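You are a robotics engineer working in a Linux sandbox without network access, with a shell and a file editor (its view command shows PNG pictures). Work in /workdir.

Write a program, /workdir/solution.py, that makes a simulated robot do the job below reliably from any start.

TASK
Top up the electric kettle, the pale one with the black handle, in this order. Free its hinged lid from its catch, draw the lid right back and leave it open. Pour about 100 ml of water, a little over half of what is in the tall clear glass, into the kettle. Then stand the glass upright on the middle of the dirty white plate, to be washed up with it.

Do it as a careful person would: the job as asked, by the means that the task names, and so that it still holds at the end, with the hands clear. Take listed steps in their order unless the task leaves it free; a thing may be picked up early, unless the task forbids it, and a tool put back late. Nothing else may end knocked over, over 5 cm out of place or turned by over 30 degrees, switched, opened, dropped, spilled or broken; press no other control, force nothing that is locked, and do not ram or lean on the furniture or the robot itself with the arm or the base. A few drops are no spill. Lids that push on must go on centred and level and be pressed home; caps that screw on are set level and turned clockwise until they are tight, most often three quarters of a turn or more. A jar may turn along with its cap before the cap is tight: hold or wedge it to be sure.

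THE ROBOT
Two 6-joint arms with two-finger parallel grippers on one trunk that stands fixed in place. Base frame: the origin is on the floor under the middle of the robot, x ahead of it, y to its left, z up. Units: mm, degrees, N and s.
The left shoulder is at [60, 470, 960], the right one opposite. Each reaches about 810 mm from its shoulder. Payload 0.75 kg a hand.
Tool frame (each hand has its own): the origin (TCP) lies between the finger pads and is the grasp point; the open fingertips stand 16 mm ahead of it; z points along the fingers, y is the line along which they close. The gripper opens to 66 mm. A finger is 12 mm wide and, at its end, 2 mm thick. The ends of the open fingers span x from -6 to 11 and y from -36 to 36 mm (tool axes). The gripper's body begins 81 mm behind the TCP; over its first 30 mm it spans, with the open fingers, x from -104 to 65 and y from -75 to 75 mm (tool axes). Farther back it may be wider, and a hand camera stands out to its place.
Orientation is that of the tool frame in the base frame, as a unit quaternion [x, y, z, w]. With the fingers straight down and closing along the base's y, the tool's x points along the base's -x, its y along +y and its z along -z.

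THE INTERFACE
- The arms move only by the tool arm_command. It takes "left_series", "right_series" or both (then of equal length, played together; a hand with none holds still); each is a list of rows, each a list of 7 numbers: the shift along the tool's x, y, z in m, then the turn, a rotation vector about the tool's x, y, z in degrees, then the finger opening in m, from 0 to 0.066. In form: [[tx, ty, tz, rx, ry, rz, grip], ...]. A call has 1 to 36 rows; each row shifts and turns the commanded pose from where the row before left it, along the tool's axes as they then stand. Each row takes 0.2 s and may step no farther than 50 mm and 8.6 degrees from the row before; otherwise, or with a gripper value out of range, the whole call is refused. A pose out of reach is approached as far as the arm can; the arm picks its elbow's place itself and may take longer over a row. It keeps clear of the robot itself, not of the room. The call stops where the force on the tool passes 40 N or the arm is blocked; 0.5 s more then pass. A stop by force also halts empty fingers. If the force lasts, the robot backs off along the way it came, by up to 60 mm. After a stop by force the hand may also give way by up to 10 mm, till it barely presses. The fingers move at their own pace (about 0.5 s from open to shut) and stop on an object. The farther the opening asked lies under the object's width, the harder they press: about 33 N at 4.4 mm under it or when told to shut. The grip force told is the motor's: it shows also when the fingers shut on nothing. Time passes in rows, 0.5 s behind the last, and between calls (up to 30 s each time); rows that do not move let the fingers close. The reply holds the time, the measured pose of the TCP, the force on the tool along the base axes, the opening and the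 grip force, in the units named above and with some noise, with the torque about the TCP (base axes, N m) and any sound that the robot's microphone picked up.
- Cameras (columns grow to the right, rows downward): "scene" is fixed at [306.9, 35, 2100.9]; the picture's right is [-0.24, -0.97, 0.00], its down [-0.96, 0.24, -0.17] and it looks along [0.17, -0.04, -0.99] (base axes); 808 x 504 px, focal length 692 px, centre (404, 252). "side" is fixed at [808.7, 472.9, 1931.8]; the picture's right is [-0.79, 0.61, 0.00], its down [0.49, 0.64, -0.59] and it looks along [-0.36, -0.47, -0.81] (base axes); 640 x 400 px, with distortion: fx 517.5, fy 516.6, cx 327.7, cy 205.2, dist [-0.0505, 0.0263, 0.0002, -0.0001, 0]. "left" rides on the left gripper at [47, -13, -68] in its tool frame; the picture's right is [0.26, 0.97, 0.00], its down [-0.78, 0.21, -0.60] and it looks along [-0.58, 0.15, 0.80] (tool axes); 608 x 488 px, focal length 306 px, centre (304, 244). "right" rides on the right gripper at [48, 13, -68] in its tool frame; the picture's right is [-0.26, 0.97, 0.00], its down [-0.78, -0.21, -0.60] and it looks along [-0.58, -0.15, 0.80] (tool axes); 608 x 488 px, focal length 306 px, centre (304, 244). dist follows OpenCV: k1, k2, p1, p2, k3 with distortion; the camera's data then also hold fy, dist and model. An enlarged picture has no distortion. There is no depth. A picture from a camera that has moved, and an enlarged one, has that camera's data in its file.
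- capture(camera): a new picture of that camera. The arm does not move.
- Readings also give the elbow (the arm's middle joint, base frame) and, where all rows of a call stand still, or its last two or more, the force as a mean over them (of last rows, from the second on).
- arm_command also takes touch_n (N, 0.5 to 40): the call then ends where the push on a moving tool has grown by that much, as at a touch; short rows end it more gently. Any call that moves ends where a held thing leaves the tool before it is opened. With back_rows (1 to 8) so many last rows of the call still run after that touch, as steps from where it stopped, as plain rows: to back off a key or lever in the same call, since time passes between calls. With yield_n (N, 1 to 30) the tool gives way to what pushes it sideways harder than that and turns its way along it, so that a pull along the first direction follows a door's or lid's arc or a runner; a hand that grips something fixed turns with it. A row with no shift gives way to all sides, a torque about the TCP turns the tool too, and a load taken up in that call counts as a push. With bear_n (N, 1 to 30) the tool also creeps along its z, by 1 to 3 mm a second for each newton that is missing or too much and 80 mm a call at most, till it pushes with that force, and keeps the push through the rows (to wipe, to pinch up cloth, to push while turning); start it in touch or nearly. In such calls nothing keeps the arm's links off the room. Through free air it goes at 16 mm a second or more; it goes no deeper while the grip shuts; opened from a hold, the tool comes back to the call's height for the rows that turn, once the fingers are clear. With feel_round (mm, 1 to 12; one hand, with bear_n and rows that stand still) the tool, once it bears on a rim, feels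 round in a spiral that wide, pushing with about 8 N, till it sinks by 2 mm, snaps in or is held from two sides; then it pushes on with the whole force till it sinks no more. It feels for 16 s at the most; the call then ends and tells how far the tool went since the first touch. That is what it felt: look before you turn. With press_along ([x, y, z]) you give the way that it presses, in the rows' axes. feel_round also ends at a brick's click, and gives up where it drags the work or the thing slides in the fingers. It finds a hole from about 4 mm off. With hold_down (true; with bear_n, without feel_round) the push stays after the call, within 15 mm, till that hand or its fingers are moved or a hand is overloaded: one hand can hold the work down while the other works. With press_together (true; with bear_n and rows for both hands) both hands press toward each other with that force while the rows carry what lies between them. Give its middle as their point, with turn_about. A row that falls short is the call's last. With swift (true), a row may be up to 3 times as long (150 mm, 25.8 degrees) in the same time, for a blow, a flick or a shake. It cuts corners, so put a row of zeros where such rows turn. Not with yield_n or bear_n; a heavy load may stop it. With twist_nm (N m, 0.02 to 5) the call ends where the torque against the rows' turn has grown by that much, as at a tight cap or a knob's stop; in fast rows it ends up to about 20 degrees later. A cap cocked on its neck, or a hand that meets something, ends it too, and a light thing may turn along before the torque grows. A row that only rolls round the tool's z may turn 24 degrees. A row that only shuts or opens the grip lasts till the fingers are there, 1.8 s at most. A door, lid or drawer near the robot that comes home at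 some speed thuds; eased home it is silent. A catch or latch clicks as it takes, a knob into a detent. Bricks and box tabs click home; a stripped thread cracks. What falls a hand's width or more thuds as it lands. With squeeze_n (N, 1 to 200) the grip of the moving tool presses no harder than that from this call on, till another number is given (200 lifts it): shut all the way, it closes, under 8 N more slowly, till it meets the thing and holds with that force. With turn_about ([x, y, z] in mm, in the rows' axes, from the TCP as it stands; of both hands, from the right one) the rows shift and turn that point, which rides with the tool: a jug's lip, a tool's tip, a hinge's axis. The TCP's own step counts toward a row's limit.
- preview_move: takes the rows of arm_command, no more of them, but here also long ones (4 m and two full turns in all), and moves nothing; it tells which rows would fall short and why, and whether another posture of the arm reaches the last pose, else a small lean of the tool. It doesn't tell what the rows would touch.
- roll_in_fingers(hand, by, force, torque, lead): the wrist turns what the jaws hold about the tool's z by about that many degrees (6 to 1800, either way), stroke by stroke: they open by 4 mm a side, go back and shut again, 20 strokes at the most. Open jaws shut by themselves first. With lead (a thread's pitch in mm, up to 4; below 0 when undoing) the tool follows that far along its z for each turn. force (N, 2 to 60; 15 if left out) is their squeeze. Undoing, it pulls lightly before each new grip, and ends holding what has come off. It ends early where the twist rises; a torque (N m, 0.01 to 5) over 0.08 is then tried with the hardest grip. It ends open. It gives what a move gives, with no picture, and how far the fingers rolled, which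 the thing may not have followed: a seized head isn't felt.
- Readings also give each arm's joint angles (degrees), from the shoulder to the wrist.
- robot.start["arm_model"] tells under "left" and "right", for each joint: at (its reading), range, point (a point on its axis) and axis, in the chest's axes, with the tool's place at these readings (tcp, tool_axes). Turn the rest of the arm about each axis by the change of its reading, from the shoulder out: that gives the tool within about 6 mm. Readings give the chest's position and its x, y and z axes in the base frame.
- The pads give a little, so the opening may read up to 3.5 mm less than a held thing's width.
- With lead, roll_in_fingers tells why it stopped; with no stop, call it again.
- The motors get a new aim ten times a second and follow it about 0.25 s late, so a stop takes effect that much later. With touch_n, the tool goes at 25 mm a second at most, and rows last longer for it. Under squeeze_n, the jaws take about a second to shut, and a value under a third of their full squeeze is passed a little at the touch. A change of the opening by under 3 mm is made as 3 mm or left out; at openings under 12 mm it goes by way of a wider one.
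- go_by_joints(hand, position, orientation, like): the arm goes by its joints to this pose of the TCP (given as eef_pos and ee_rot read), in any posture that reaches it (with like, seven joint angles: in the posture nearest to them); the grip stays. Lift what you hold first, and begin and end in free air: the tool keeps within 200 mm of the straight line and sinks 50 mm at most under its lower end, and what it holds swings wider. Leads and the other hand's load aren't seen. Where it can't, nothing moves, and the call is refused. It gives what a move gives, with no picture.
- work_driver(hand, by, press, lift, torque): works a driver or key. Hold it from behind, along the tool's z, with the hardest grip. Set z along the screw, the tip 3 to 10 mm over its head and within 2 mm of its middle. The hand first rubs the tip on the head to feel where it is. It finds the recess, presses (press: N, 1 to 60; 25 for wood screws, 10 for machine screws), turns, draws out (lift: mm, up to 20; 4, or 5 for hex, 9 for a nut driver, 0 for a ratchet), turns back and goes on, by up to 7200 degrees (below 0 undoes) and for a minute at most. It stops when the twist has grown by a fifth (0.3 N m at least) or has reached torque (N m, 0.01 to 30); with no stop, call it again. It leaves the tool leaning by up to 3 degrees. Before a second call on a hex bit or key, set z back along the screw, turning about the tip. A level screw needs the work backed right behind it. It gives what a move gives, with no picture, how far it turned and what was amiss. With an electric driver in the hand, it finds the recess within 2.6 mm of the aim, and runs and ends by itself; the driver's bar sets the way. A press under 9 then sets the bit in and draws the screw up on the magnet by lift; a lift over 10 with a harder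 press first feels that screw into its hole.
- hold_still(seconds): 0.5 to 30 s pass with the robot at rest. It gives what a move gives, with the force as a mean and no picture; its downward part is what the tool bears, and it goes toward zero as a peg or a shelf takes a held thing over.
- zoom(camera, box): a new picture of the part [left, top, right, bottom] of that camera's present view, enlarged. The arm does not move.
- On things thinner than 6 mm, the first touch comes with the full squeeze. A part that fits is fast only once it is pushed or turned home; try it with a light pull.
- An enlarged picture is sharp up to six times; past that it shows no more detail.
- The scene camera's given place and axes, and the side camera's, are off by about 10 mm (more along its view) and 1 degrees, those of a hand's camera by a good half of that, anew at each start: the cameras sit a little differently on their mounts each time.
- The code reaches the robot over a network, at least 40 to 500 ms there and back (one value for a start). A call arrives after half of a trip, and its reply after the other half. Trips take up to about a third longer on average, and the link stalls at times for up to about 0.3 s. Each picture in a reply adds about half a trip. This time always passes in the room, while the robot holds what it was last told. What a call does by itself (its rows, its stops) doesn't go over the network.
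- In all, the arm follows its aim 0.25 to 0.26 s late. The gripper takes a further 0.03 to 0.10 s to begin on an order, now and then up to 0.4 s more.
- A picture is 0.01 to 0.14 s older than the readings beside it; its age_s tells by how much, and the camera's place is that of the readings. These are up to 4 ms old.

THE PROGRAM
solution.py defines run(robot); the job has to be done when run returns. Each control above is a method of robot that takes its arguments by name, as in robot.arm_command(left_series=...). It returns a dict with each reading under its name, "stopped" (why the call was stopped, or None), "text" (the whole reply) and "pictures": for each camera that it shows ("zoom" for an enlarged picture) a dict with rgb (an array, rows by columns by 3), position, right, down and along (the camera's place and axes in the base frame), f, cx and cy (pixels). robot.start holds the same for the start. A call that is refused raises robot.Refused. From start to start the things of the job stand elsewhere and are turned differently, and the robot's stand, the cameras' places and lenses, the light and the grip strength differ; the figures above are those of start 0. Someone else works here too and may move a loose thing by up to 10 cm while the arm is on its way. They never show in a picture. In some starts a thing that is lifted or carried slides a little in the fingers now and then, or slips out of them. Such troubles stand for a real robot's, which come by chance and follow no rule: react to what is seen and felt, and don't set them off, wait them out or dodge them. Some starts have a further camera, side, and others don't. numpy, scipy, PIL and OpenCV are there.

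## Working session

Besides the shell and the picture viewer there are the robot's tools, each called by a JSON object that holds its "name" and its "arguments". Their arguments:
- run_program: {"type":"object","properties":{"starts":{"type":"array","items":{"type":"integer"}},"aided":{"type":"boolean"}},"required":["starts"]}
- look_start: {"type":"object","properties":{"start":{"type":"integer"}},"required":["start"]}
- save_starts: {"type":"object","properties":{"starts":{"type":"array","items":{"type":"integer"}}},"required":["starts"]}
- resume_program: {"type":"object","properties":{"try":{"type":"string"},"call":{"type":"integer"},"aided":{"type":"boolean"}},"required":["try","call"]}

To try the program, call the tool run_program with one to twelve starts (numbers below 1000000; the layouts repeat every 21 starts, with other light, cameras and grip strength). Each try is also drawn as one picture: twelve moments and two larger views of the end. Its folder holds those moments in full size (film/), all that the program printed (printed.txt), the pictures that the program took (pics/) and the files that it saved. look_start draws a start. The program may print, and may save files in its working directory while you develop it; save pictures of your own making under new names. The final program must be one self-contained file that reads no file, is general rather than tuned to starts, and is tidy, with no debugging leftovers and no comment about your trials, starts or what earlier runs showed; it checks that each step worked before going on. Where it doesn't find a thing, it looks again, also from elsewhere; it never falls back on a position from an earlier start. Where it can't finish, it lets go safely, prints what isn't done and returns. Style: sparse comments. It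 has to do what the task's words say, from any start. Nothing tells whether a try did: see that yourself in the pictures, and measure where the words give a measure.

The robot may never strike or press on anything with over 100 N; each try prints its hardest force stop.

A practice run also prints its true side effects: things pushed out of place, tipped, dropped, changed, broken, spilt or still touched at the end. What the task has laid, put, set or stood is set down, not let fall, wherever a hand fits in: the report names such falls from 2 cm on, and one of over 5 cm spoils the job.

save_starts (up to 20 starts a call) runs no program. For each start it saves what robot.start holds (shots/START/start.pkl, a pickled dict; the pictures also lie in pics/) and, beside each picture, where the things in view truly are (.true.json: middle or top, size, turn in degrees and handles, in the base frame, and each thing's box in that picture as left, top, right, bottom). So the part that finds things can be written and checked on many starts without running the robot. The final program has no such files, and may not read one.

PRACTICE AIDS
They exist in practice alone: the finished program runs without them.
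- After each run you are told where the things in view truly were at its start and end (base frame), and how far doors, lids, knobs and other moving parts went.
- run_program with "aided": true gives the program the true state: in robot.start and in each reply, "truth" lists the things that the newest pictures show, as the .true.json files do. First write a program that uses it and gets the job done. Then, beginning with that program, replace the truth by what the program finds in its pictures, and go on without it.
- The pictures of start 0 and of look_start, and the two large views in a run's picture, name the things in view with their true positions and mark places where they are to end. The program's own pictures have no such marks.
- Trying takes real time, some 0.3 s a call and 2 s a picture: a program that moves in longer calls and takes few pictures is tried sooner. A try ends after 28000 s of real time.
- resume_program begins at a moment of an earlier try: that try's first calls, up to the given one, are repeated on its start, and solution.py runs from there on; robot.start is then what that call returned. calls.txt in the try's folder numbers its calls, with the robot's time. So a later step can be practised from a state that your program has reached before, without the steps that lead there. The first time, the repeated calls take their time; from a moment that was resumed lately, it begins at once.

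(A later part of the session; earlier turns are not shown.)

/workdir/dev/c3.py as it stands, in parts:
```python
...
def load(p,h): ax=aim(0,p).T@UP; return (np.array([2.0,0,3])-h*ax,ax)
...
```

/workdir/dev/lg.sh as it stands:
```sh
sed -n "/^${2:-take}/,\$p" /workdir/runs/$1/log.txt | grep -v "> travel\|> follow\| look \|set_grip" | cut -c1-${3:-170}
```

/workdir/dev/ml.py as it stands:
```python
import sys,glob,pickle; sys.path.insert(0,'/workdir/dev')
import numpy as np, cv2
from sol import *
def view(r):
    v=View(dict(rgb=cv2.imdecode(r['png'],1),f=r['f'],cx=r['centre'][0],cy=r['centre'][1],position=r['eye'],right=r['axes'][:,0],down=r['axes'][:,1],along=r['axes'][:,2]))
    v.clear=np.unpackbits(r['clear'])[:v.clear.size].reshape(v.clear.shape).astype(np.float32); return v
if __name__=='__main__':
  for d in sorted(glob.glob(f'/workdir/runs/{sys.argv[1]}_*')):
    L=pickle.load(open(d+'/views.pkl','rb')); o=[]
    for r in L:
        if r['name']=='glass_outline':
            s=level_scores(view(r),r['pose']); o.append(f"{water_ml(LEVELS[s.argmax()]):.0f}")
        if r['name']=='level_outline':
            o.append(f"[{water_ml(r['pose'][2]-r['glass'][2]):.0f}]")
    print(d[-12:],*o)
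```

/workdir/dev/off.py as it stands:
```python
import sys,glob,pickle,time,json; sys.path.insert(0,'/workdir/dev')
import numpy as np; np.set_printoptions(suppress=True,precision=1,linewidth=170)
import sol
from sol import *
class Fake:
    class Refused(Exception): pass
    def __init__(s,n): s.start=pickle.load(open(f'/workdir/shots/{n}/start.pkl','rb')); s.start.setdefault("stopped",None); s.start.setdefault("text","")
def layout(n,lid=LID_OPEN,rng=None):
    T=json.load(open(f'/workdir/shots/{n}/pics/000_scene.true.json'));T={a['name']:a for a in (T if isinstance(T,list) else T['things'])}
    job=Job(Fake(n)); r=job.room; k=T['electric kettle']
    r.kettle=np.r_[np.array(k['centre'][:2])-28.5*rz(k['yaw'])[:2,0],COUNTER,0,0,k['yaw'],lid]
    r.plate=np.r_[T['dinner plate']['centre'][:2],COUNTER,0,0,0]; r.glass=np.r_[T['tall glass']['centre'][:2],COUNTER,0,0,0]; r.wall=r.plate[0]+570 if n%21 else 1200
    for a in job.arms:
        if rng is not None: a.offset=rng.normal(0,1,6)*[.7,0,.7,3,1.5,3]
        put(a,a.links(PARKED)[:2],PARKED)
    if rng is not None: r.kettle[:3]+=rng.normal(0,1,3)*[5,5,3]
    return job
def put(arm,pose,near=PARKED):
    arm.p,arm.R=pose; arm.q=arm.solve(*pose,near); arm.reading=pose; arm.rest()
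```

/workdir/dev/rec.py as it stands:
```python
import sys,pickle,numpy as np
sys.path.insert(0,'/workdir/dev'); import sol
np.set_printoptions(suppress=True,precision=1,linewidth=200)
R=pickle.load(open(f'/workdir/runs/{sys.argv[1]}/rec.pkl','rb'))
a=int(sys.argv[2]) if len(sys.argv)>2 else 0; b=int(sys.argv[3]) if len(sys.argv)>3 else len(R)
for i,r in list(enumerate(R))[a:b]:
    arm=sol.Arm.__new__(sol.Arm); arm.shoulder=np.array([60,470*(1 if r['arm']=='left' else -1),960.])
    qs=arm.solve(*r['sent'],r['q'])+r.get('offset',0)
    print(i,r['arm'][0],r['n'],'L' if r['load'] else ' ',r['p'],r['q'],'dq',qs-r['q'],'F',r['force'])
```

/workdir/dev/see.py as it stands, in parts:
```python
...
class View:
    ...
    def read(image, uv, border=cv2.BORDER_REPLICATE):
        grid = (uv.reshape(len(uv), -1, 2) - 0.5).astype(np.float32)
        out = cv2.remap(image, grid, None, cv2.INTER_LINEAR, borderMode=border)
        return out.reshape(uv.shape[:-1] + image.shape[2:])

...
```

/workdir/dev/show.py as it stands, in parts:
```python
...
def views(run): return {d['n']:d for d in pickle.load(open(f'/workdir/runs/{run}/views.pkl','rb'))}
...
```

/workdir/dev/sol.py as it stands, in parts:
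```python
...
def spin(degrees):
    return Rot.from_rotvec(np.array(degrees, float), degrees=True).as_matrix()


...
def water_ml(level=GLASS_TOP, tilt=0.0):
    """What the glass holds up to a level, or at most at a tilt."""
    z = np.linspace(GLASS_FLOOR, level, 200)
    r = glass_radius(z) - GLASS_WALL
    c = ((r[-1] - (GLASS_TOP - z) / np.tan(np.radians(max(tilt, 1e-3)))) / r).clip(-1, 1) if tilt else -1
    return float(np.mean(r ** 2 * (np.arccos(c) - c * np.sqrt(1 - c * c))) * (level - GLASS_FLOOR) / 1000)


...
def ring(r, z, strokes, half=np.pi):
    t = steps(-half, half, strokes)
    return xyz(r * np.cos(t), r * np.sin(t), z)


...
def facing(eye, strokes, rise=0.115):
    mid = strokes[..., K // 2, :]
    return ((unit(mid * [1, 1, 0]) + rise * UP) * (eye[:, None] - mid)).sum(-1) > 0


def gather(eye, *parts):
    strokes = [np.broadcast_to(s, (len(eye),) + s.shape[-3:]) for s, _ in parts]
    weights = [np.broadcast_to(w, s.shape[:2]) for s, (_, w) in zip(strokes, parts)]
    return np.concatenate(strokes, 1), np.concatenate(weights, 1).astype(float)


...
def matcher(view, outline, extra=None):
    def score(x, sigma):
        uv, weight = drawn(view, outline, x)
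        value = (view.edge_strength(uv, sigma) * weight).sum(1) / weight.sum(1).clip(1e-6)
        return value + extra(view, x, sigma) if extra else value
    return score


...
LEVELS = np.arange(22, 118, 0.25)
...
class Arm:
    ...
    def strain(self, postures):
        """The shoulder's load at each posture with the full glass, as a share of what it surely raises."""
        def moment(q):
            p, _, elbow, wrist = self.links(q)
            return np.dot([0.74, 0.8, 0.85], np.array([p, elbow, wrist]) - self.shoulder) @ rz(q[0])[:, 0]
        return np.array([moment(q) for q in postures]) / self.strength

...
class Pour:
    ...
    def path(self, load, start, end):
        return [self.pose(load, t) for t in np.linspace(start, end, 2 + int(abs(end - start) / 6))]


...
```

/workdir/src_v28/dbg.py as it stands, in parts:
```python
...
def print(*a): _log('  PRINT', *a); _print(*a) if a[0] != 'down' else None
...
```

```bash
cd /workdir; sed -n '/^see_kettle/,/^top_up/p' runs/029_start1007/log.txt | grep -v " look \|travel" | cut -c1-170; echo ------; sed -n '/^stand_glass/,$p' runs/029_start1010/log.txt | grep -v " look \|travel\|follow" | cut -c1-170; cd dev; python3 - <<'E'
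from off import *
job=layout(1); L=job.left
np.set_printoptions(precision=3)
print(L.strain([np.array([-49.4,29,84.2,0,0,0]),np.array([-49.4,32.5,87.1,0,0,0])]))
E
```

```text
see_kettle left True
  find_body [376.  121.9 915.6   0.    0.    0.    0. ] 0.88
  -> kettle_from_above [365.8 114.1 915.4   0.    0.    0.3   0. ]
  find_body [382.  114.2 916.5   0.    0.    0.    0. ] 0.78
  #20 kettle_outline [382.  113.5 916.5   0.    0.  361.4   0. ] sharp 0.29 
swing_lid left True
  -> follow ('left', ([-18.3,  -1.9,  88.1, -63. ,  80.3,  80.9]), ([ 0.2,  1. , -0.3]))
  #22 kettle_outline [384.8 114.1 913.9   0.    0.  358.6   0. ] sharp 0.18 
  -> follow ('left', ([-22.4,   1.6,  89.9, -64. ,  76.9,  85.3]), ([-1.6,  1.7, -0.1]))
  #24 kettle_outline [383.5 111.7 914.4   0.    0.  358.9   0. ] sharp 0.11 
  -> follow ('left', ([-17.5,   0.4,  86.1, -64.1,  83.2,  83.3]), ([-1.3,  0.9,  0.8]))
see_kettle left True
  find_body [376.3 122.4 913.3   0.    0.    0.    0. ] 0.87
  -> kettle_from_above [382.  113.5 916.5   0.    0.  360.3   0. ]
  find_body [381.5 113.8 916.8   0.    0.    0.    0. ] 0.83
  #26 kettle_outline [381.5 114.1 913.3   0.    0.   -3.1   0. ] sharp 0.27 
swing_lid left False
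  -> follow ('left', ([-70.8,   5.2,  64.3,  36.3,  92.2,  29.6]), ([-0.6,  0.3,  0.3]))
  #28 kettle_outline [382.1 113.1 915.3   0.    0.    0.4   0. ] sharp 0.26 
  -> follow ('left', ([-67.9,   6.8,  70.9,  36.4,  86.2,  24.6]), ([-1.4,  1.5,  1.2]))
  #30 kettle_outline [382.  111.7 914.6   0.    0.    2.7   0. ] sharp 0.22 
  -> follow ('left', ([-68.3,   8.6,  68.6,  37. ,  87.8,  22.9]), ([-1.2,  0.1,  0.4]))
  -> settle ('left', ([-68.3,   8.6,  68.6,  37. ,  87.8,  22.9]), ([-1.2,  0.1,  0.4]), ([-0.3,  0.5, -0.2]), 'lead', ([-1.2, 10. , -4.3]))
  -> follow ('left', ([-64.5,   9.6,  72.8,  36.7,  81.7,  22.5]), ([-1.7,  1.5,  2.6]))
  -> follow ('left', ([-65.4,   9. ,  76. ,  72.7,  70.3,  10.9]), ([-2.1,  0.9, -0.5]))
  -> follow ('left', ([-73.2,   5.6,  77.5,  73.6,  77.9,  10.2]), ([-0.5,  0.7,  0.2]))
  -> set_grip 66.0
see_kettle left False
  find_body [380.9 116.2 913.    0.    0.    0.    0. ] 0.80
  #32 kettle_outline [383.8 113.6 914.    0.    0.   -0.8  83.4] sharp 0.33 
top_up
------
stand_glass
take right
set_down left [448.8 -20.  910. ]
carry left
  #68 held_outline [ 627.3  385.6 1117.4   -1.4   -2.2   -0. ] sharp 0.15 
  #69 level 31.8 ml 45.9 score 0.35
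  -> see_load [(([ 8.8, -1.4,  6.9]), ([-54.3,   1.3, -18.2]), 60.3)]
  #71 held_outline [ 600.6  393.7 1218.    -0.6   -4.4    0. ] sharp 0.10 
  #72 level 38.2 ml 62.0 score 0.34
  -> see_load [(([12.7, -0.8,  7.2]), ([-53.8,   0.6, -19.8]), 60.3)]
  #74 held_outline [ 530.4  271.1 1246.9   -0.6   -4.1    0. ] sharp 0.12 
  #75 level 38.8 ml 63.2 score 0.34
  -> see_load [(([12.9, -0.1,  7.4]), ([-53.8,   0.2, -19.7]), 60.3)]
  #77 held_outline [ 427.6  101.4 1246.7    1.5    0.6    0.1] sharp 0.16 
  #78 level 44.0 ml 76.3 score 0.31
  -> see_load [(([17.4, -0.3, -1.2]), ([-55.5,   0.5, -14.1]), 60.6)]
  #80 held_outline [ 425.6   10.2 1124.5   -2.8   -2.8   -0.1] sharp 0.17 
  #81 level 38.0 ml 61.4 score 0.35
  -> see_load [(([15.6, -0.2,  8. ]), ([-53.9,   0.7, -19.3]), 60.6)]
  #83 held_outline [454.  -23.  948.3  -2.2  -2.7   0. ] sharp 0.12 
  #84 level 37.2 ml 59.5 score 0.35
  -> see_load [(([15.4, -0.2,  8.2]), ([-54. ,   0.3, -19.1]), 60.6)]
  -> settle ('left', ([-51.4,  22. ,  95.2,   1.7,  -6.9,  -1.2]), ([ 0.3,  1.2, -1.5]), ([-0.1, -0.8, -0.1]), 'lead', ([-1.2, 13.2,  2.1]))
  -> set_grip 66.1
pick_up right
see_glass right
  #86 glass_outline [441.4 -20.7 911.9   0.    0.    0. ] sharp 0.27 
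grasp right 0 [441.4 -20.7 911.9]
  #88 glass_outline [440.4 -21.9 912.3   0.    0.    0. ] sharp 0.23 
  #90 glass_outline [440.7 -21.8 912.1   0.    0.    0. ] sharp 0.23 
  #92 glass_outline [440.5 -21.5 912.1   0.    0.    0. ] sharp 0.19 
  -> settle ('right', ([ 49.5,  15.6, 116.7,  -0.6, -28.1,   0.4]), ([ 0.3, -0.5, -0.8]), ([ 0.1, -0.2,  0.1]), 'lead', ([ 1.8, 11.7, -5.6]))
  -> set_grip 60.3
  #94 held_outline [440.5 -20.5 912.8   0.4   0.1  -0. ] sharp 0.12 
  #95 level 40.0 ml 66.3 score 0.40
  -> see_load [(([2.7, 0.1, 3.9]), ([-55.5,  -0.4, -14.3]), 60.3)]
  #97 held_outline [442.8 -16.9 915.6  -1.8   1.3   0. ] sharp 0.14 
  #98 level 64.0 ml 126.4 score 0.33
  -> see_load [(([54.3, -0.1, 23.8]), ([-56.2,   0. , -11.1]), 61.5)]
  -> set_grip 66.1
see_glass right
  #100 glass_outline [438.4 -18.5 912.    0.    0.    0. ] sharp 0.27 
grasp right 0 [438.4 -18.5 912. ]
  #102 glass_outline [438.3 -19.2 912.6   0.    0.    0. ] sharp 0.23 
  #104 glass_outline [438.6 -18.9 912.    0.    0.    0. ] sharp 0.23 
  #106 glass_outline [438.7 -19.  912.1   0.    0.    0. ] sharp 0.18 
  -> settle ('right', ([ 49.9,  15.6, 116.5,   0.4, -28. ,  -0.5]), ([ 0.7, -0.7,  0.9]), ([-0.2, -0.1,  0.1]), 'lead', ([ 0.6,  9.4, -4.3]))
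  -> set_grip 60.3
  #108 held_outline [439.1 -18.4 913.1   0.2   0.    0. ] sharp 0.11 
  #109 level 39.8 ml 65.7 score 0.44
  -> see_load [(([2.9, 0.3, 3.6]), ([-55.6,  -0.3, -14. ]), 60.3)]
  #111 held_outline [438.3 -17.1 961.1   0.4   0.5   0. ] sharp 0.10 
  #112 level 39.0 ml 63.9 score 0.43
  -> see_load [(([ 2.3, -0.1,  3.7]), ([-55.6,  -0.6, -13.9]), 60.3)]
  #113 find_plate [ 526.2 -246.9  912.4    0.     0.     0. ] 1.15
  -> plate_from_above [ 524.3 -267.2  915.9    0.     0.     0. ]
set_down right [ 524.3 -267.3  921.9] <bound method Job.plate_middle of <<run_path>.Job object at 0x7f707b7f0830>>
carry right
  #115 held_outline [ 431.2 -128.  1002.2   -0.6   -0.4    0. ] sharp 0.13 
  #116 level 39.0 ml 63.9 score 0.36
  -> see_load [(([3.2, 0.2, 4.4]), ([-55.4,  -0.2, -14.5]), 60.3)]
  #118 held_outline [ 525.1 -266.8  969.8   -0.2   -1.1    0. ] sharp 0.14 
  #119 level 38.0 ml 61.4 score 0.45
  -> see_load [(([4.8, 0.3, 4.8]), ([-55.2,  -0.1, -15.2]), 60.3)]
  #120 find_plate [ 524.7 -246.7  915.6    0.     0.     0. ] 1.10
  -> plate_from_above [ 523.2 -267.5  915.9    0.     0.     0. ]
  -> settle ('right', ([ 23.4,   3.5, 125.5,  -0.8, -23.3,   0.6]), ([-0.3, -0.5,  1.6]), ([ 0.2, -0.2, -0. ]), 'lead', ([-1.2,  8.7,  4.3]))
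  -> set_grip 66.1
see_glass right
  #122 glass_outline [ 524.7 -267.8  918.8    0.     0.     0. ] sharp 0.25 
  #123 find_plate [ 526.2 -246.9  912.4    0.     0.     0. ] 1.15
  -> plate_from_above [ 524.3 -267.2  915.9    0.     0.     0. ]
  likeness 0.99
[0.972 0.974]
```

```bash
cd /workdir; sed -n '/^tip/,$p' runs/029_start1009/log.txt | grep "held_outline\|level\|see_load\|glass_outline" | head -24 | cut -c1-150; python3 dev/show.py s=1.3 c=2 029_start1009 105 106 110 111
```

```text
  #108 held_outline [ 673.5  369.9 1106.9   52.2  -31.4    1. ] sharp 0.20 
  -> see_load [(([11.7, -1.4, -4.6]), ([-54.9,   1.3, -16.3]), 58.2)]
  #110 held_outline [ 671.1  348.5 1013.     0.5   -0.    -0. ] sharp 0.19 
  #111 level 34.5 ml 52.7 score 0.32
  -> see_load [(([ 6.8, -0.9, -0.9]), ([-54.8,   1.3, -16.7]), 58.2)]
  #113 held_outline [ 532.6  388.1 1143.7    0.7   -0.3   -0. ] sharp 0.20 
  #114 level 35.8 ml 55.8 score 0.33
  -> see_load [(([ 8. , -0.6, -1.4]), ([-54.8,   1.3, -16.8]), 58.2)]
  #116 held_outline [ 465.   258.6 1124.     0.6   -0.9   -0. ] sharp 0.15 
  #117 level 35.5 ml 55.2 score 0.33
  -> see_load [(([10.7, -0.6, -2.6]), ([-54.7,   0.6, -17.2]), 57.9)]
  #119 held_outline [ 395.5  132.  1110.2    1.3    0.     0. ] sharp 0.12 
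  #120 level 36.0 ml 56.4 score 0.35
  -> see_load [(([10.1, -0.1, -3.5]), ([-55. ,   0.5, -15.9]), 57.9)]
  #122 held_outline [499.7 -37.2 960.5  -0.4  -2.5  -0.1] sharp 0.14 
  #123 level 35.2 ml 54.6 score 0.33
  -> see_load [(([11.5,  0.2, -0.5]), ([-54.2,  -0.1, -18.6]), 57.9)]
  #125 glass_outline [493.1 -38.4 911.2   0.    0.    0. ] sharp 0.31 
  #127 glass_outline [491.4 -38.6 910.9   0.    0.    0. ] sharp 0.27 
  #129 glass_outline [492.  -37.8 910.6   0.    0.    0. ] sharp 0.25 
  #131 glass_outline [492.2 -37.9 910.8   0.    0.    0. ] sharp 0.20 
  #133 held_outline [493.1 -36.4 909.8   0.3  -0.2   0. ] sharp 0.17 
  #134 level 43.5 ml 75.0 score 0.47
  -> see_load [(([2.4, 0.3, 5.4]), ([-55.5,  -0. , -14.3]), 60.9)]
```

View /workdir/pics/z.png

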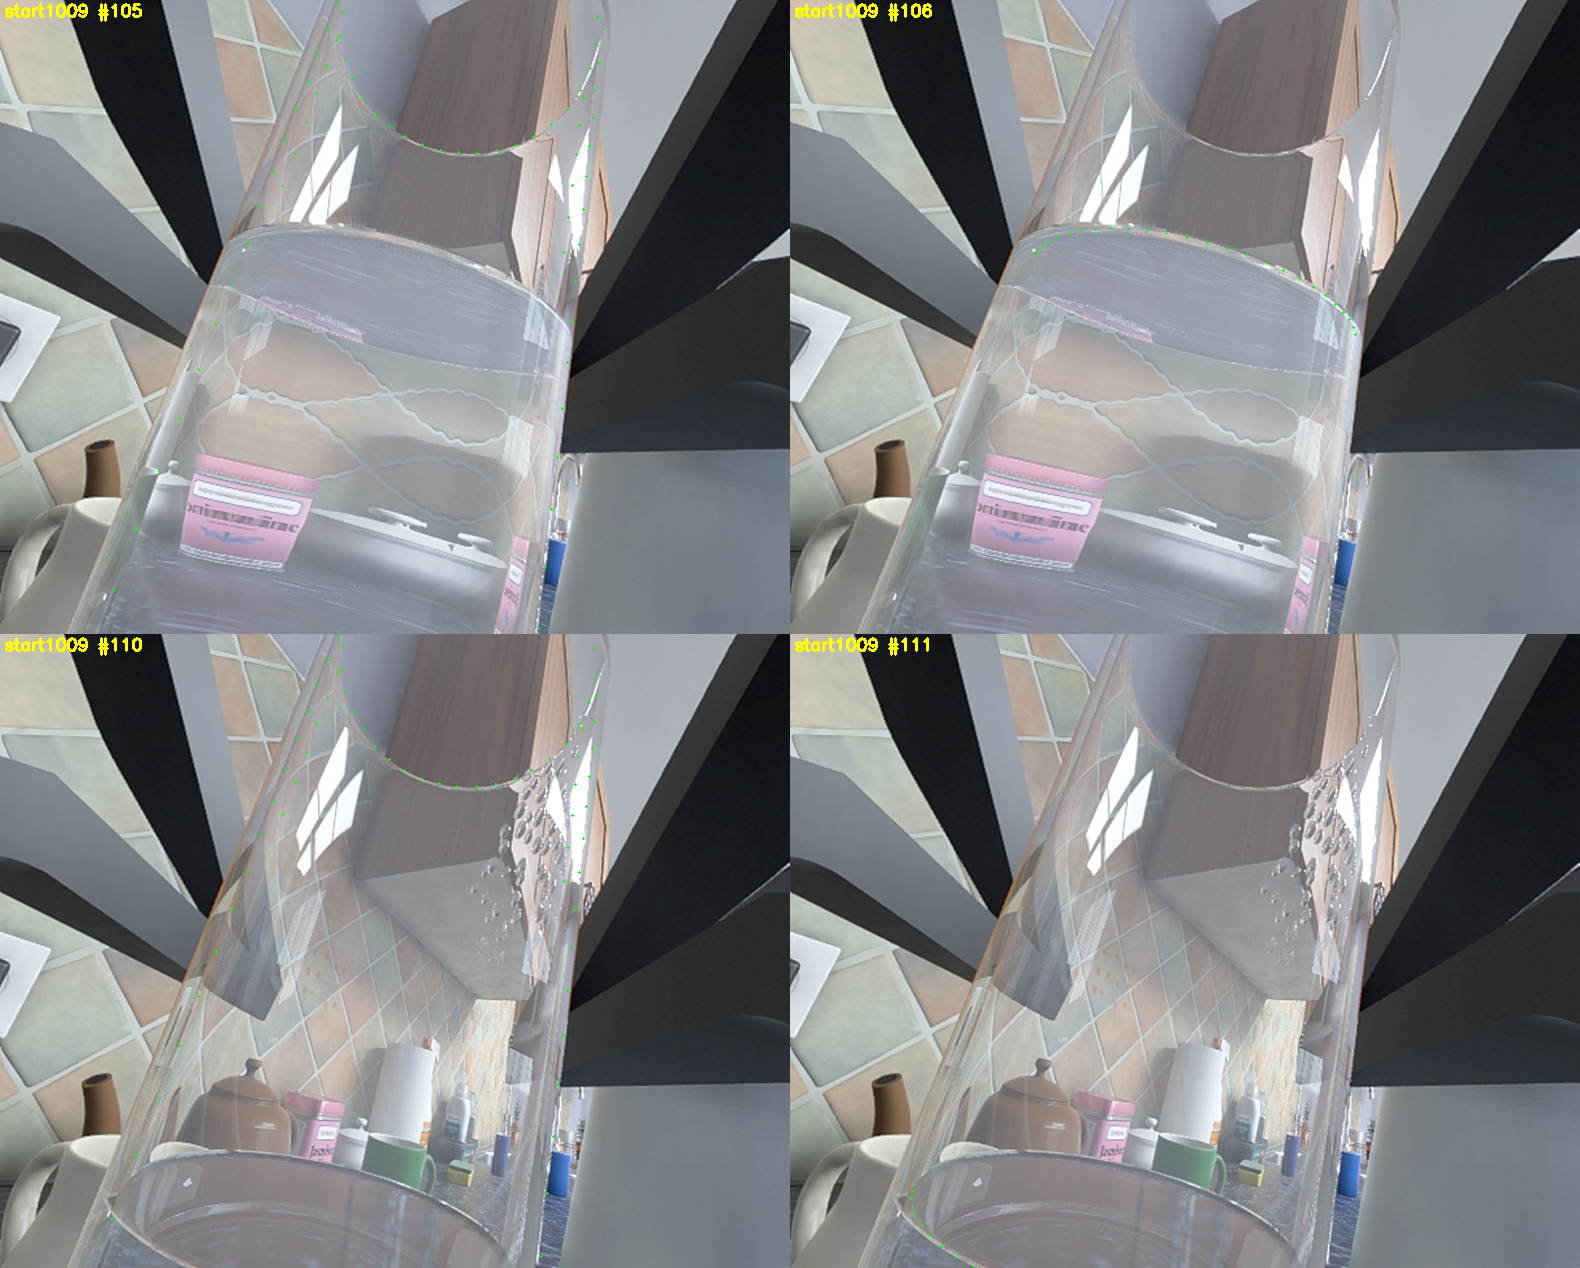

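```bash
cd /workdir; cat > dev/ml2.py <<'E'
import sys,glob,pickle,re; sys.path.insert(0,'/workdir/dev')
import numpy as np, cv2
import sol
from sol import *
from ml import view
def mk(rn,rf,wf):
    def lo(eye,x):
        near,far=ring(rn,0,36),ring(rf,0,36)
        return gather(eye,(near,facing(eye,near,0)),(far,wf*~facing(eye,far,0)*(eye[:,2:]>0)))
    return lo
def scores(v,glass,lo):
    x=np.pad(glass[:3]+LEVELS[:,None]*spin(glass[3:])[:,2],((0,0),(0,3)))
    return matcher(v,lo)(x,1)
D=[]
for d in sorted(glob.glob('/workdir/runs/02[589]_*')):
    L=pickle.load(open(d+'/views.pkl','rb')); log=open(d+'/log.txt').read()
    tips=[int(re.search(r'#(\d+) ',log[m.end():]).group(1)) for m in re.finditer(r'\ntip ',log)]
    t=[float(x) for x in re.findall(r'water_seen \(None, np.float64\([\d.]+\), ([\d.]+)\)',log)]
    if not tips: continue
    st=[r for r in L if r['name']=='glass_outline' and np.linalg.norm(r['eye']-r['pose'][:3])>150]
    D.append(dict(d=d[-13:],t=max(t),ntips=len(tips),before=[r for r in st if r['n']<tips[0]],after=[r for r in st if r['n']>tips[-1]],
        pre=[r for r in L if r['name']=='level_outline' and r['n']<tips[0]][-1:],post=[r for r in L if r['name']=='level_outline' and r['n']>tips[-1]][:3]))
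for cfg in [(30.3,28.3,0),(30.3,28.3,1),(29.3,28.3,1),(28.7,28.3,1),(28.7,28.3,.5)]:
    lo=mk(*cfg); print(cfg); E=[]
    for e in D:
        def rd(rs,k): 
            return [water_ml(LEVELS[scores(view(r),r[k],lo).argmax()]) for r in rs]
        b,a,p,q=rd(e['before'],'pose'),rd(e['after'],'pose'),rd(e['pre'],'glass'),rd(e['post'],'glass')
        E.append((np.median(b),np.median(a),p[0]-np.median(b),q[0]-np.median(a),np.median(a)-water_ml(tilt=e['t'])))
        if len(sys.argv)>1 and sys.argv[1]==str(cfg[0]) and cfg[2]==1: print(e['d'],e['ntips'],f"t {e['t']:.1f} m {water_ml(tilt=e['t']):.0f}",*[np.round(x).astype(int) for x in (b,p,q,a)])
    E=np.array(E); print(' med',np.median(E,0).round(1),'mad',(1.48*np.median(abs(E-np.median(E,0)),0)).round(1),'max',abs(E-np.median(E,0)).max(0).round(1))
E
python3 dev/ml2.py 29.3
```

```text
(30.3, 28.3, 0)
 med [176.6  80.6  -8.3 -11.3  12.6] mad [0.9 5.5 5.9 6.4 3.1] max [  6.7  27.3 142.6  59.5  10.1]
(30.3, 28.3, 1)
 med [176.6  78.3  -8.5  -6.7   8.5] mad [1.2 6.7 5.9 5.5 4.3] max [  3.2  27.4 112.9  58.6  10.4]
(29.3, 28.3, 1)
s/025_start42 1 t 77.2 m 79 [176 176 177 136 173 178 176 177] [165] [ 50 150  86] [88 87 89]
s/025_start44 1 t 77.8 m 73 [177 177 177 175] [166] [74 84 82] [84 82 83 82]
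s/025_start48 1 t 78.0 m 71 [175 173 171] [170] [71 66 72] [79 78 77]
s/025_start54 1 t 77.8 m 73 [176 177 175 174] [173] [73 75 82] [81 79 79]
s/025_start55 1 t 77.6 m 75 [178 177 173 175] [176] [76 79 71] [79 78 79 77]
s/025_start56 2 t 79.3 m 60 [177 177 175 175 177 173 174] [170] [51 65 62] [68 66 68 67]
s/025_start60 2 t 78.9 m 63 [176 176 175] [171] [74 75] [77]
s/025_start61 2 t 78.8 m 64 [176 177 176 177] [178] [79 80] [78]
s/028_start43 1 t 78.1 m 70 [177 177 175 175 176 173 257] [173] [79 76 84] [81 79 81 79]
s/028_start45 1 t 78.2 m 70 [176 179 175 175] [173] [73 78 75] [81 77 77 78]
s/028_start46 1 t 78.1 m 70 [176 175 166 176] [177] [71 74 75] [76 74 76 74]
s/028_start47 1 t 78.3 m 68 [175 175 176 175 178 176 176] [175] [79 65 78] [81 78 79 77]
s/028_start48 1 t 78.5 m 67 [176 177 175] [177] [65 65 66] [73 71 71 71]
s/028_start49 1 t 78.9 m 63 [178 177 146] [180] [122 111  76] [ 61 107  71  70  69]
s/028_start50 1 t 77.9 m 72 [177 175 172 260] [173] [71 72 76] [78 76 77 75]
s/028_start51 1 t 78.0 m 71 [177 177 177] [175] [76 56 78] [79 78 79 78]
s/028_start53 1 t 78.3 m 68 [176 177 173 175 177 174 175] [165] [76 89 84] [88 87 86 84]
s/028_start56 1 t 78.2 m 69 [176 177 175 176 176 175 175 176 173 175] [173] [75 55 75] [79 78 79 76]
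s/028_start57 1 t 78.4 m 68 [177 177 176 177 177 176 176] [175] [69 68] [66]
s/028_start58 1 t 78.5 m 67 [174 177 177 176 175 173 174] [158] [72 65 78] [79 79 81 80]
029_start1000 1 t 78.6 m 66 [177 178 176 177] [169] [60 61 65] [76 73 73]
029_start1001 2 t 80.4 m 51 [178 177 175 175 176 176] [171] [50 53 53] [63 60 61 60]
029_start1002 1 t 78.9 m 64 [177 177 175] [168] [71 72 73] [81]
029_start1003 1 t 79.0 m 63 [177 177 175 176  54 174 175 171 171 170] [166] [44 51 45] [66 66 68 67 66 43 66 66 68 66]
029_start1004 1 t 78.6 m 66 [175 178 176 175 175  79] [166] [63 63 58] [74 71 73 73]
029_start1005 1 t 78.1 m 70 [177 177 175 176] [177] [70 70 68] [72]
029_start1006 1 t 78.2 m 69 [177 177 176 176] [61] [72 72 66] [77]
029_start1007 1 t 78.6 m 66 [177 177 176 177] [174] [68 75 72] [69]
029_start1008 2 t 78.4 m 68 [177 173 175 177] [166] [77 81 74] [86 82 86 86 85 86 77]
029_start1009 1 t 78.9 m 63 [177 177 175 176 175  84 177 175  79 179 175 173] [167] [55 58 56] [73 70 71]
029_start1010 1 t 79.9 m 55 [177 177 175] [164] [50 53 62] [66 75 68 68 65 68 66]
029_start1011 2 t 81.7 m 41 [175 179 172 263 177 177 174] [55] [49 46 38] [51 48 50]
 med [175.9  76.9  -4.2  -6.1   7.6] mad [0.9 6.4 5.9 5.8 3.4] max [  2.6  27.3 117.8  58.   10.4]
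(28.7, 28.3, 1)
 med [175.6  76.4  -2.4  -5.7   7.2] mad [0.5 6.  5.9 5.7 4. ] max [  2.9  28.  119.6  58.3  10.5]
(28.7, 28.3, 0.5)
 med [175.3  76.6  -2.1  -5.8   7.6] mad [0.7 6.9 6.4 5.5 4.1] max [  2.6  27.6 119.9  58.3  10.3]
```

```bash
cd /workdir; grep -l "SHORT" runs/02[5-9]_*/log.txt; for r in 029_start1000 029_start1011; do echo == $r; grep -B6 -A3 "SHORT" runs/$r/log.txt | cut -c1-260; done
```

```text
runs/025_start48/log.txt
runs/025_start56/log.txt
runs/028_start53/log.txt
runs/029_start1000/log.txt
runs/029_start1011/log.txt
== 029_start1000
  #24 kettle_outline [560.9 200.5 912.8   0.    0.  155.8   0. ] sharp 0.14 
  -> follow ('left', ([-22.7,   7. ,  76.8, -19.3,  44. ,  23.9]), ([ 0.4,  0.8, -0.3]))
  -> settle ('left', ([-22.7,   7. ,  76.8, -19.3,  44. ,  23.9]), ([ 0.4,  0.8, -0.3]), ([ 0.1, -0. , -0.1]), 'lead', ([ 1.2,  3.6, -4.3]))
  -> follow ('left', ([-23.9,  12.1,  74.7, -18.9,  41.2,  23.4]), ([-1.7,  0.6,  1.7]))
  -> settle ('left', ([-23.9,  12.1,  74.7, -18.9,  41.2,  23.4]), ([-1.7,  0.6,  1.7]), ([ 0. , -0.5,  0.1]), 'lead', ([-1.2, 10.3, -4.3]))
  -> set_grip 23.1
  SHORT ['left hand out of reach, approached as far as the arm can: row 26 (row 26: joint 6 at its end (1 is at the shoulder); short by 5.0 mm and 2.0 degrees)']
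  TROUBLE in follow the left arm did not get there: out of reach
  TROUBLE in swing_lid the left arm did not get there: out of reach
  TROUBLE in open_lid the left arm did not get there: out of reach
--
  -> settle ('left', ([-47.4,  30.5,  86.9,  -2.9, -12.1,   2.4]), ([1.1, 1. , 1.7]), ([ 0.5, -1.2,  0.5]), 'lead', ([ 1.2, 11. ,  4.3]))
  -> follow ('left', ([-47.4,  31.8,  87.9,  -2.8, -15.2,   2.4]), ([1.5, 1.3, 9. ]))
  -> set_grip 66.1
  -> follow ('left', ([-47.3,  24.5, 100.4,  -1.8, -19.4,   1.3]), ([ 1.5,  1.6, -1.5]))
  -> follow ('left', ([-47.3,  11.6, 116.5,  -2. , -22.7,   1.2]), ([ 2.1,  1.8, -1.3]))
pick_up right
  SHORT ["left hand out of reach, approached as far as the arm can: row 17 (row 17: the arm can't take that pose from this posture; short by 18.0 mm and 3.0 degrees)"]
  TROUBLE in travel the left arm did not get there: out of reach
  TROUBLE in pick_up the left arm did not get there: out of reach
  TROUBLE in take the left arm did not get there: out of reach
== 029_start1011
carry left
  -> follow ('left', ([-40.1,   7.3,  91.1, -38.6,   9.7,  40.3]), ([-0.2,  2.4,  2. ]))
  #77 look left q [-40.2   7.3  91.  -38.2   9.6  40. ]
  #78 held_outline [ 494.3   76.4 1076.2   -0.    -0.3    0. ] sharp 0.16 
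  #79 level 32.8 ml 48.4 score 0.41
  -> see_load [(([ 7.7, -0.4,  2.7]), ([-55.1,   0.4, -15.7]), 60.2)]
  SHORT ["left hand out of reach, approached as far as the arm can: row 8 (row 8: the arm can't take that pose from this posture; short by 20.0 mm and 0.0 degrees)"]
  TROUBLE in follow the left arm did not get there: out of reach
  TROUBLE in carry the left arm did not get there: out of reach
  TROUBLE in set_down the left arm did not get there: out of reach
```

```bash
cd /workdir; for r in 025_start48 025_start56 028_start53; do echo == $r; grep -B3 -A2 "SHORT" runs/$r/log.txt | cut -c1-220; done; for r in 029_start1000 029_start1011 028_start53; do echo == $r; grep -A12 "SHORT" runs/$r/log.txt | grep "regain" | cut -c1-200; done; python3 dev/rec.py 029_start1000 44 50;  python3 dev/rec.py 029_start1011 | grep -B2 -A3 "40.2    7.3\|-40.2   7.3"
```

```text
== 025_start48
  -> follow ('left', ([-40.8,  20.9,  61.5,  40.6,  59.2, -52.1]), ([-2.7,  1.1, -0.5]))
  -> settle ('left', ([-40.8,  20.9,  61.5,  40.6,  59.2, -52.1]), ([-2.7,  1.1, -0.5]), ([ 0.2, -0.3,  0. ]), 'lead', ([ 1.2, 11.7, -4.3]))
  -> set_grip 23.2
  SHORT ["left hand out of reach, approached as far as the arm can: row 21 (row 21: the arm can't take that pose from this posture; short by 7.0 mm and 4.0 degrees)"]
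  TROUBLE in follow the left arm did not get there: out of reach
  TROUBLE in swing_lid the left arm did not get there: out of reach
--
  -> follow ('left', ([-38.9,  19.2,  63.7,  35.6,  53.9, -45.3]), ([-1.6,  1.2,  2. ]))
  -> settle ('left', ([-38.9,  19.2,  63.7,  35.6,  53.9, -45.3]), ([-1.6,  1.2,  2. ]), ([-0. , -0.4,  0.2]), 'lead', ([ 1.2, 10.8, -4.3]))
  -> set_grip 22.9
  SHORT ["left hand out of reach, approached as far as the arm can: row 17 (row 17: the arm can't take that pose from this posture; short by 3.0 mm and 1.0 degrees)"]
  TROUBLE in follow the left arm did not get there: out of reach
  TROUBLE in swing_lid the left arm did not get there: out of reach
== 025_start56
  -> follow ('left', ([-17.1,  12.6,  68.7, -11.2,  55.1,  15.8]), ([-2.1,  1.1,  2.1]))
  -> settle ('left', ([-17.1,  12.9,  68.7, -11.2,  55. ,  15.8]), ([-1.2,  0.9,  0.4]), ([-0.1, -0.3,  0. ]), 'lead', ([-1.2, 13. , -5.7]))
  -> set_grip 23.0
  SHORT ["left hand out of reach, approached as far as the arm can: row 15 (row 15: the arm can't take that pose from this posture; short by 5.0 mm and 3.0 degrees)"]
  TROUBLE in follow the left arm did not get there: out of reach
  TROUBLE in swing_lid the left arm did not get there: out of reach
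== 028_start53
  -> follow ('left', ([-45.2,  20.7, 108.8,  -1. , -24.8,   0.7]), ([ 0.3,  0.5, -3.6]))
  -> follow ('left', ([-45.2,   7.8, 123.9,  -1.1, -27. ,   0.9]), ([ 1. ,  0.1, -2.4]))
pick_up right
  SHORT ["left hand out of reach, approached as far as the arm can: row 14 (row 14: the arm can't take that pose from this posture; short by 8.0 mm and 1.0 degrees)"]
  TROUBLE in travel the left arm did not get there: out of reach
  TROUBLE in pick_up the left arm did not get there: out of reach
== 029_start1000
  -> regain ('left', ([ -27.6,   -7.4,  108.1, -151.4,    7.2,  165.3]), ([  0.3,  -0.3, -11.4]))
  -> regain ('left', ([-33.1, -28.9, 119.3, -26.4,   1.1,  26. ]), ([-1.2, -0.5, -1.1]))
== 029_start1011
  -> regain ('left', ([-43.9,  20.2,  82.5,  -5.7,   4. ,   6.4]), ([-0.3, -0.1, -3.9]))
== 028_start53
  -> regain ('left', ([-28. , -25. , 122.1,  -7.3,   2.3,   7. ]), ([-0.8,  0.3, -2.2]))
44 r 3   [ 354.3 -471.1 1249.3] [ -0.6 -44.4 112.3   0.9  45.5  -0.7] dq [ 0.5 -0.6 -0.2 -0.9 -0.5  0.7] F [2.2, -0.2, -0.1]
45 l 35   [ 357.6  471.  1251. ] [ -0.2 -43.8 112.    0.8  44.9  -0.5] dq [ 0.3 -1.2  0.2 -0.8  0.1  0.5] F [9.3, 2.0, 8.4]
46 l 10   [ 422.1  275.3 1185.7] [-28.3 -13.9  90.7   0.1  61.3  -0. ] dq [-0.1 -0.2 -0.6 -0.1 -0.2  0. ] F [-9.2, 7.3, -11.8]
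47 l 1   [ 422.4  275.  1185.7] [-28.3 -13.9  90.6   0.1  61.3  -0. ] dq [-0.1 -0.2 -0.5 -0.1 -0.2  0. ] F [-8.5, 6.0, -9.7]
48 l 10   [ 510.8  201.8 1203.8] [-41.6   6.5  70.4  34.9  59.9 -43.1] dq [-0.2 -0.1 -0.9  0.3 -0.3 -0.1] F [-11.9, 11.8, -9.3]
49 l 3   [ 510.8  201.5 1204.5] [-41.7   6.5  70.3  35.   59.9 -43.2] dq [-0.1 -0.1 -0.8  0.2 -0.3 -0. ] F [-11.5, 11.9, -10.0]
111 l 1 L [ 442.9  173.9 1084.6] [ -31.2   -6.7  121.1 -113.5   17.5  119.4] dq [-0.6 -1.  -0.1 -2.3 -0.4  2.1] F [3.8, -1.0, -0.1]
112 l 11 L [ 493.8   77.1 1152. ] [-40.1   7.3  91.1 -38.6   9.7  40.3] dq [-0.6 -0.8 -0.9  2.5 -1.  -2.5] F [-12.3, 8.4, -4.7]
113 l 1 L [ 493.9   77.  1152.3] [-40.2   7.3  91.  -38.2   9.6  40. ] dq [-0.5 -0.8 -0.8  2.1 -0.9 -2.2] F [-10.9, 7.9, -4.1]
114 l 10 L [ 522.5   22.7 1089.9] [-44.   20.5  84.1  -8.    1.4   8.6] dq [ 0.  -0.1  0.   4.9  0.1 -4.8] F [2.5, -1.0, 3.6]
115 l 6 L [ 541.2   21.5 1038.6] [-42.9  26.3  85.    0.2  -5.    0.4] dq [ 0.  -0.9 -0.1 -0.2 -0.7 -0. ] F [2.7, -2.7, 4.1]
116 l 1 L [ 541.2   21.6 1038.1] [-42.9  26.3  85.    0.2  -5.    0.4] dq [ 0.  -0.9 -0.1 -0.2 -0.7 -0. ] F [1.1, -0.7, 3.2]
```

```bash
cd /workdir; sh dev/lg.sh 029_start1003 top_up 260 | grep -v "level\|glass_outline\|settle\|TROUBLE in [a-z_]* the left arm" | head -70
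```

```text
top_up
take left
pick_up right
see_glass right
grasp right 0 [530.3 -62.7 912.9]
  #36 held_outline [532.2 -63.  912.7  -0.2  -0.3   0. ] sharp 0.16 
  -> see_load [(([3.5, 0.5, 4.4]), ([-55.6,   0.2, -13.9]), 60.4)]
  #39 held_outline [532.4 -64.  955.9  -0.3   0.1   0. ] sharp 0.16 
  -> see_load [(([3.3, 0.5, 4.5]), ([-55.5,   0.2, -14.4]), 60.4)]
set_down right [570.9  60.  910. ]
carry right
  #42 held_outline [569.7  60.4 959.2   0.8   0.1  -0. ] sharp 0.13 
  -> see_load [(([5.6, 0.1, 4.9]), ([-55.3,  -0.3, -14.9]), 60.4)]
pick_up left
see_glass left
grasp left -30 [578.8  69.  913.2]
  #53 held_outline [580.6  59.2 913.8   0.9   0.2   0. ] sharp 0.20 
  -> see_load [(([ 4.4, -0. ,  4.4]), ([-55.8,   0.4, -13. ]), 61.4)]
  #56 held_outline [579.1  70.4 957.5   0.9   0.5   0. ] sharp 0.19 
  -> see_load [(([3.5, 0.1, 4.3]), ([-55.7,   0.4, -13.5]), 61.4)]
line_up left
  likeness 0.99
carry left
  STOPPED stopped in row 9 (left hand): the held thing left the tool; the commanded pose is now the measured one
let_go
  TROUBLE in regain the glass has left the fingers
  TROUBLE in let_go the glass has left the fingers
let_go
  likeness 0.95
top_up
take left
pick_up left
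see_glass left
grasp left -30 [530.7 138.  914.1]
  #67 held_outline [532.3 135.2 913.4   0.8   0.4   0. ] sharp 0.23 
  -> see_load [(([4.2, 0.2, 1.7]), ([-55.8,   0.4, -13.1]), 60.1)]
  #70 held_outline [531.3 136.3 962.9   2.9   1.3  -0. ] sharp 0.17 
  -> see_load [(([-1.9,  0. ,  1.1]), ([-56.2,   0.3, -11.3]), 60.1)]
line_up left
  likeness 0.95
carry left
  #73 held_outline [ 525.4  160.2 1005.    -1.5   -0.9   -0. ] sharp 0.18 
  -> see_load [(([ 4.4, -0.3,  1.6]), ([-55.7,   0.5, -13.4]), 60.1)]
  #76 held_outline [ 526.3  160.4 1005.3   -1.5   -1.1    0. ] sharp 0.18 
  -> see_load [(([ 4.4, -0.3,  1.6]), ([-55.7,   0.5, -13.5]), 60.1)]
  -> water_seen (None, np.float64(167.0), 0.0)
  -> water_seen (None, np.float64(167.0), 0.0)
tip left <<run_path>.Pour object at 0x7eff7cdf2050> 78.715545374995
  likeness 1.0
  #79 held_outline [ 535.4  164.9 1108.3   20.6  -56.9   -0.5] sharp 0.18 
  -> see_load [(([ 2.7, -0.2,  1.5]), ([-55.6,   0.4, -13.9]), 60.1)]
line_up left <<run_path>.Pour object at 0x7eff7cdf2050>
  #81 held_outline [ 528.   161.8 1011.4   -1.6   -2.2   -0.1] sharp 0.12 
  -> see_load [(([5.4, 0.5, 0.4]), ([-54.9,  -0.1, -16.4]), 57.8)]
  -> water_seen (None, np.float64(54.0), 78.97471208181594)
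stand_glass
take right
set_down left [ 330.9 -120.   910. ]
carry left
  #84 held_outline [ 488.6  193.  1132.1    3.2    1.1    0. ] sharp 0.15 
  -> see_load [(([ 8.8,  0.5, -7.7]), ([-55.7,  -0.2, -13.5]), 57.8)]
  #87 held_outline [ 452.1  192.  1259.     1.     0.7   -0. ] sharp 0.13 
  -> see_load [(([ 5.7,  0.9, -3. ]), ([-55.2,  -0.3, -15.3]), 57.8)]
  #90 held_outline [ 330.9    4.8 1256.1    0.5    0.5    0. ] sharp 0.17 
  -> see_load [(([ 9.9, -0.2, -4.9]), ([-55.1,   0.1, -15.6]), 57.8)]
  #93 held_outline [ 307.3  -76.3 1135.6    0.9    1.2   -0. ] sharp 0.15 
  -> see_load [(([ 9.3, -0.3, -5. ]), ([-55.2,   0.2, -15.2]), 57.8)]
  #96 held_outline [ 322.9 -117.6  957.3   -0.5    1.4    0. ] sharp 0.17 
  -> see_load [(([13.5, -0.2, -4.2]), ([-55.1,   0.5, -15.6]), 57.8)]
pick_up right
```

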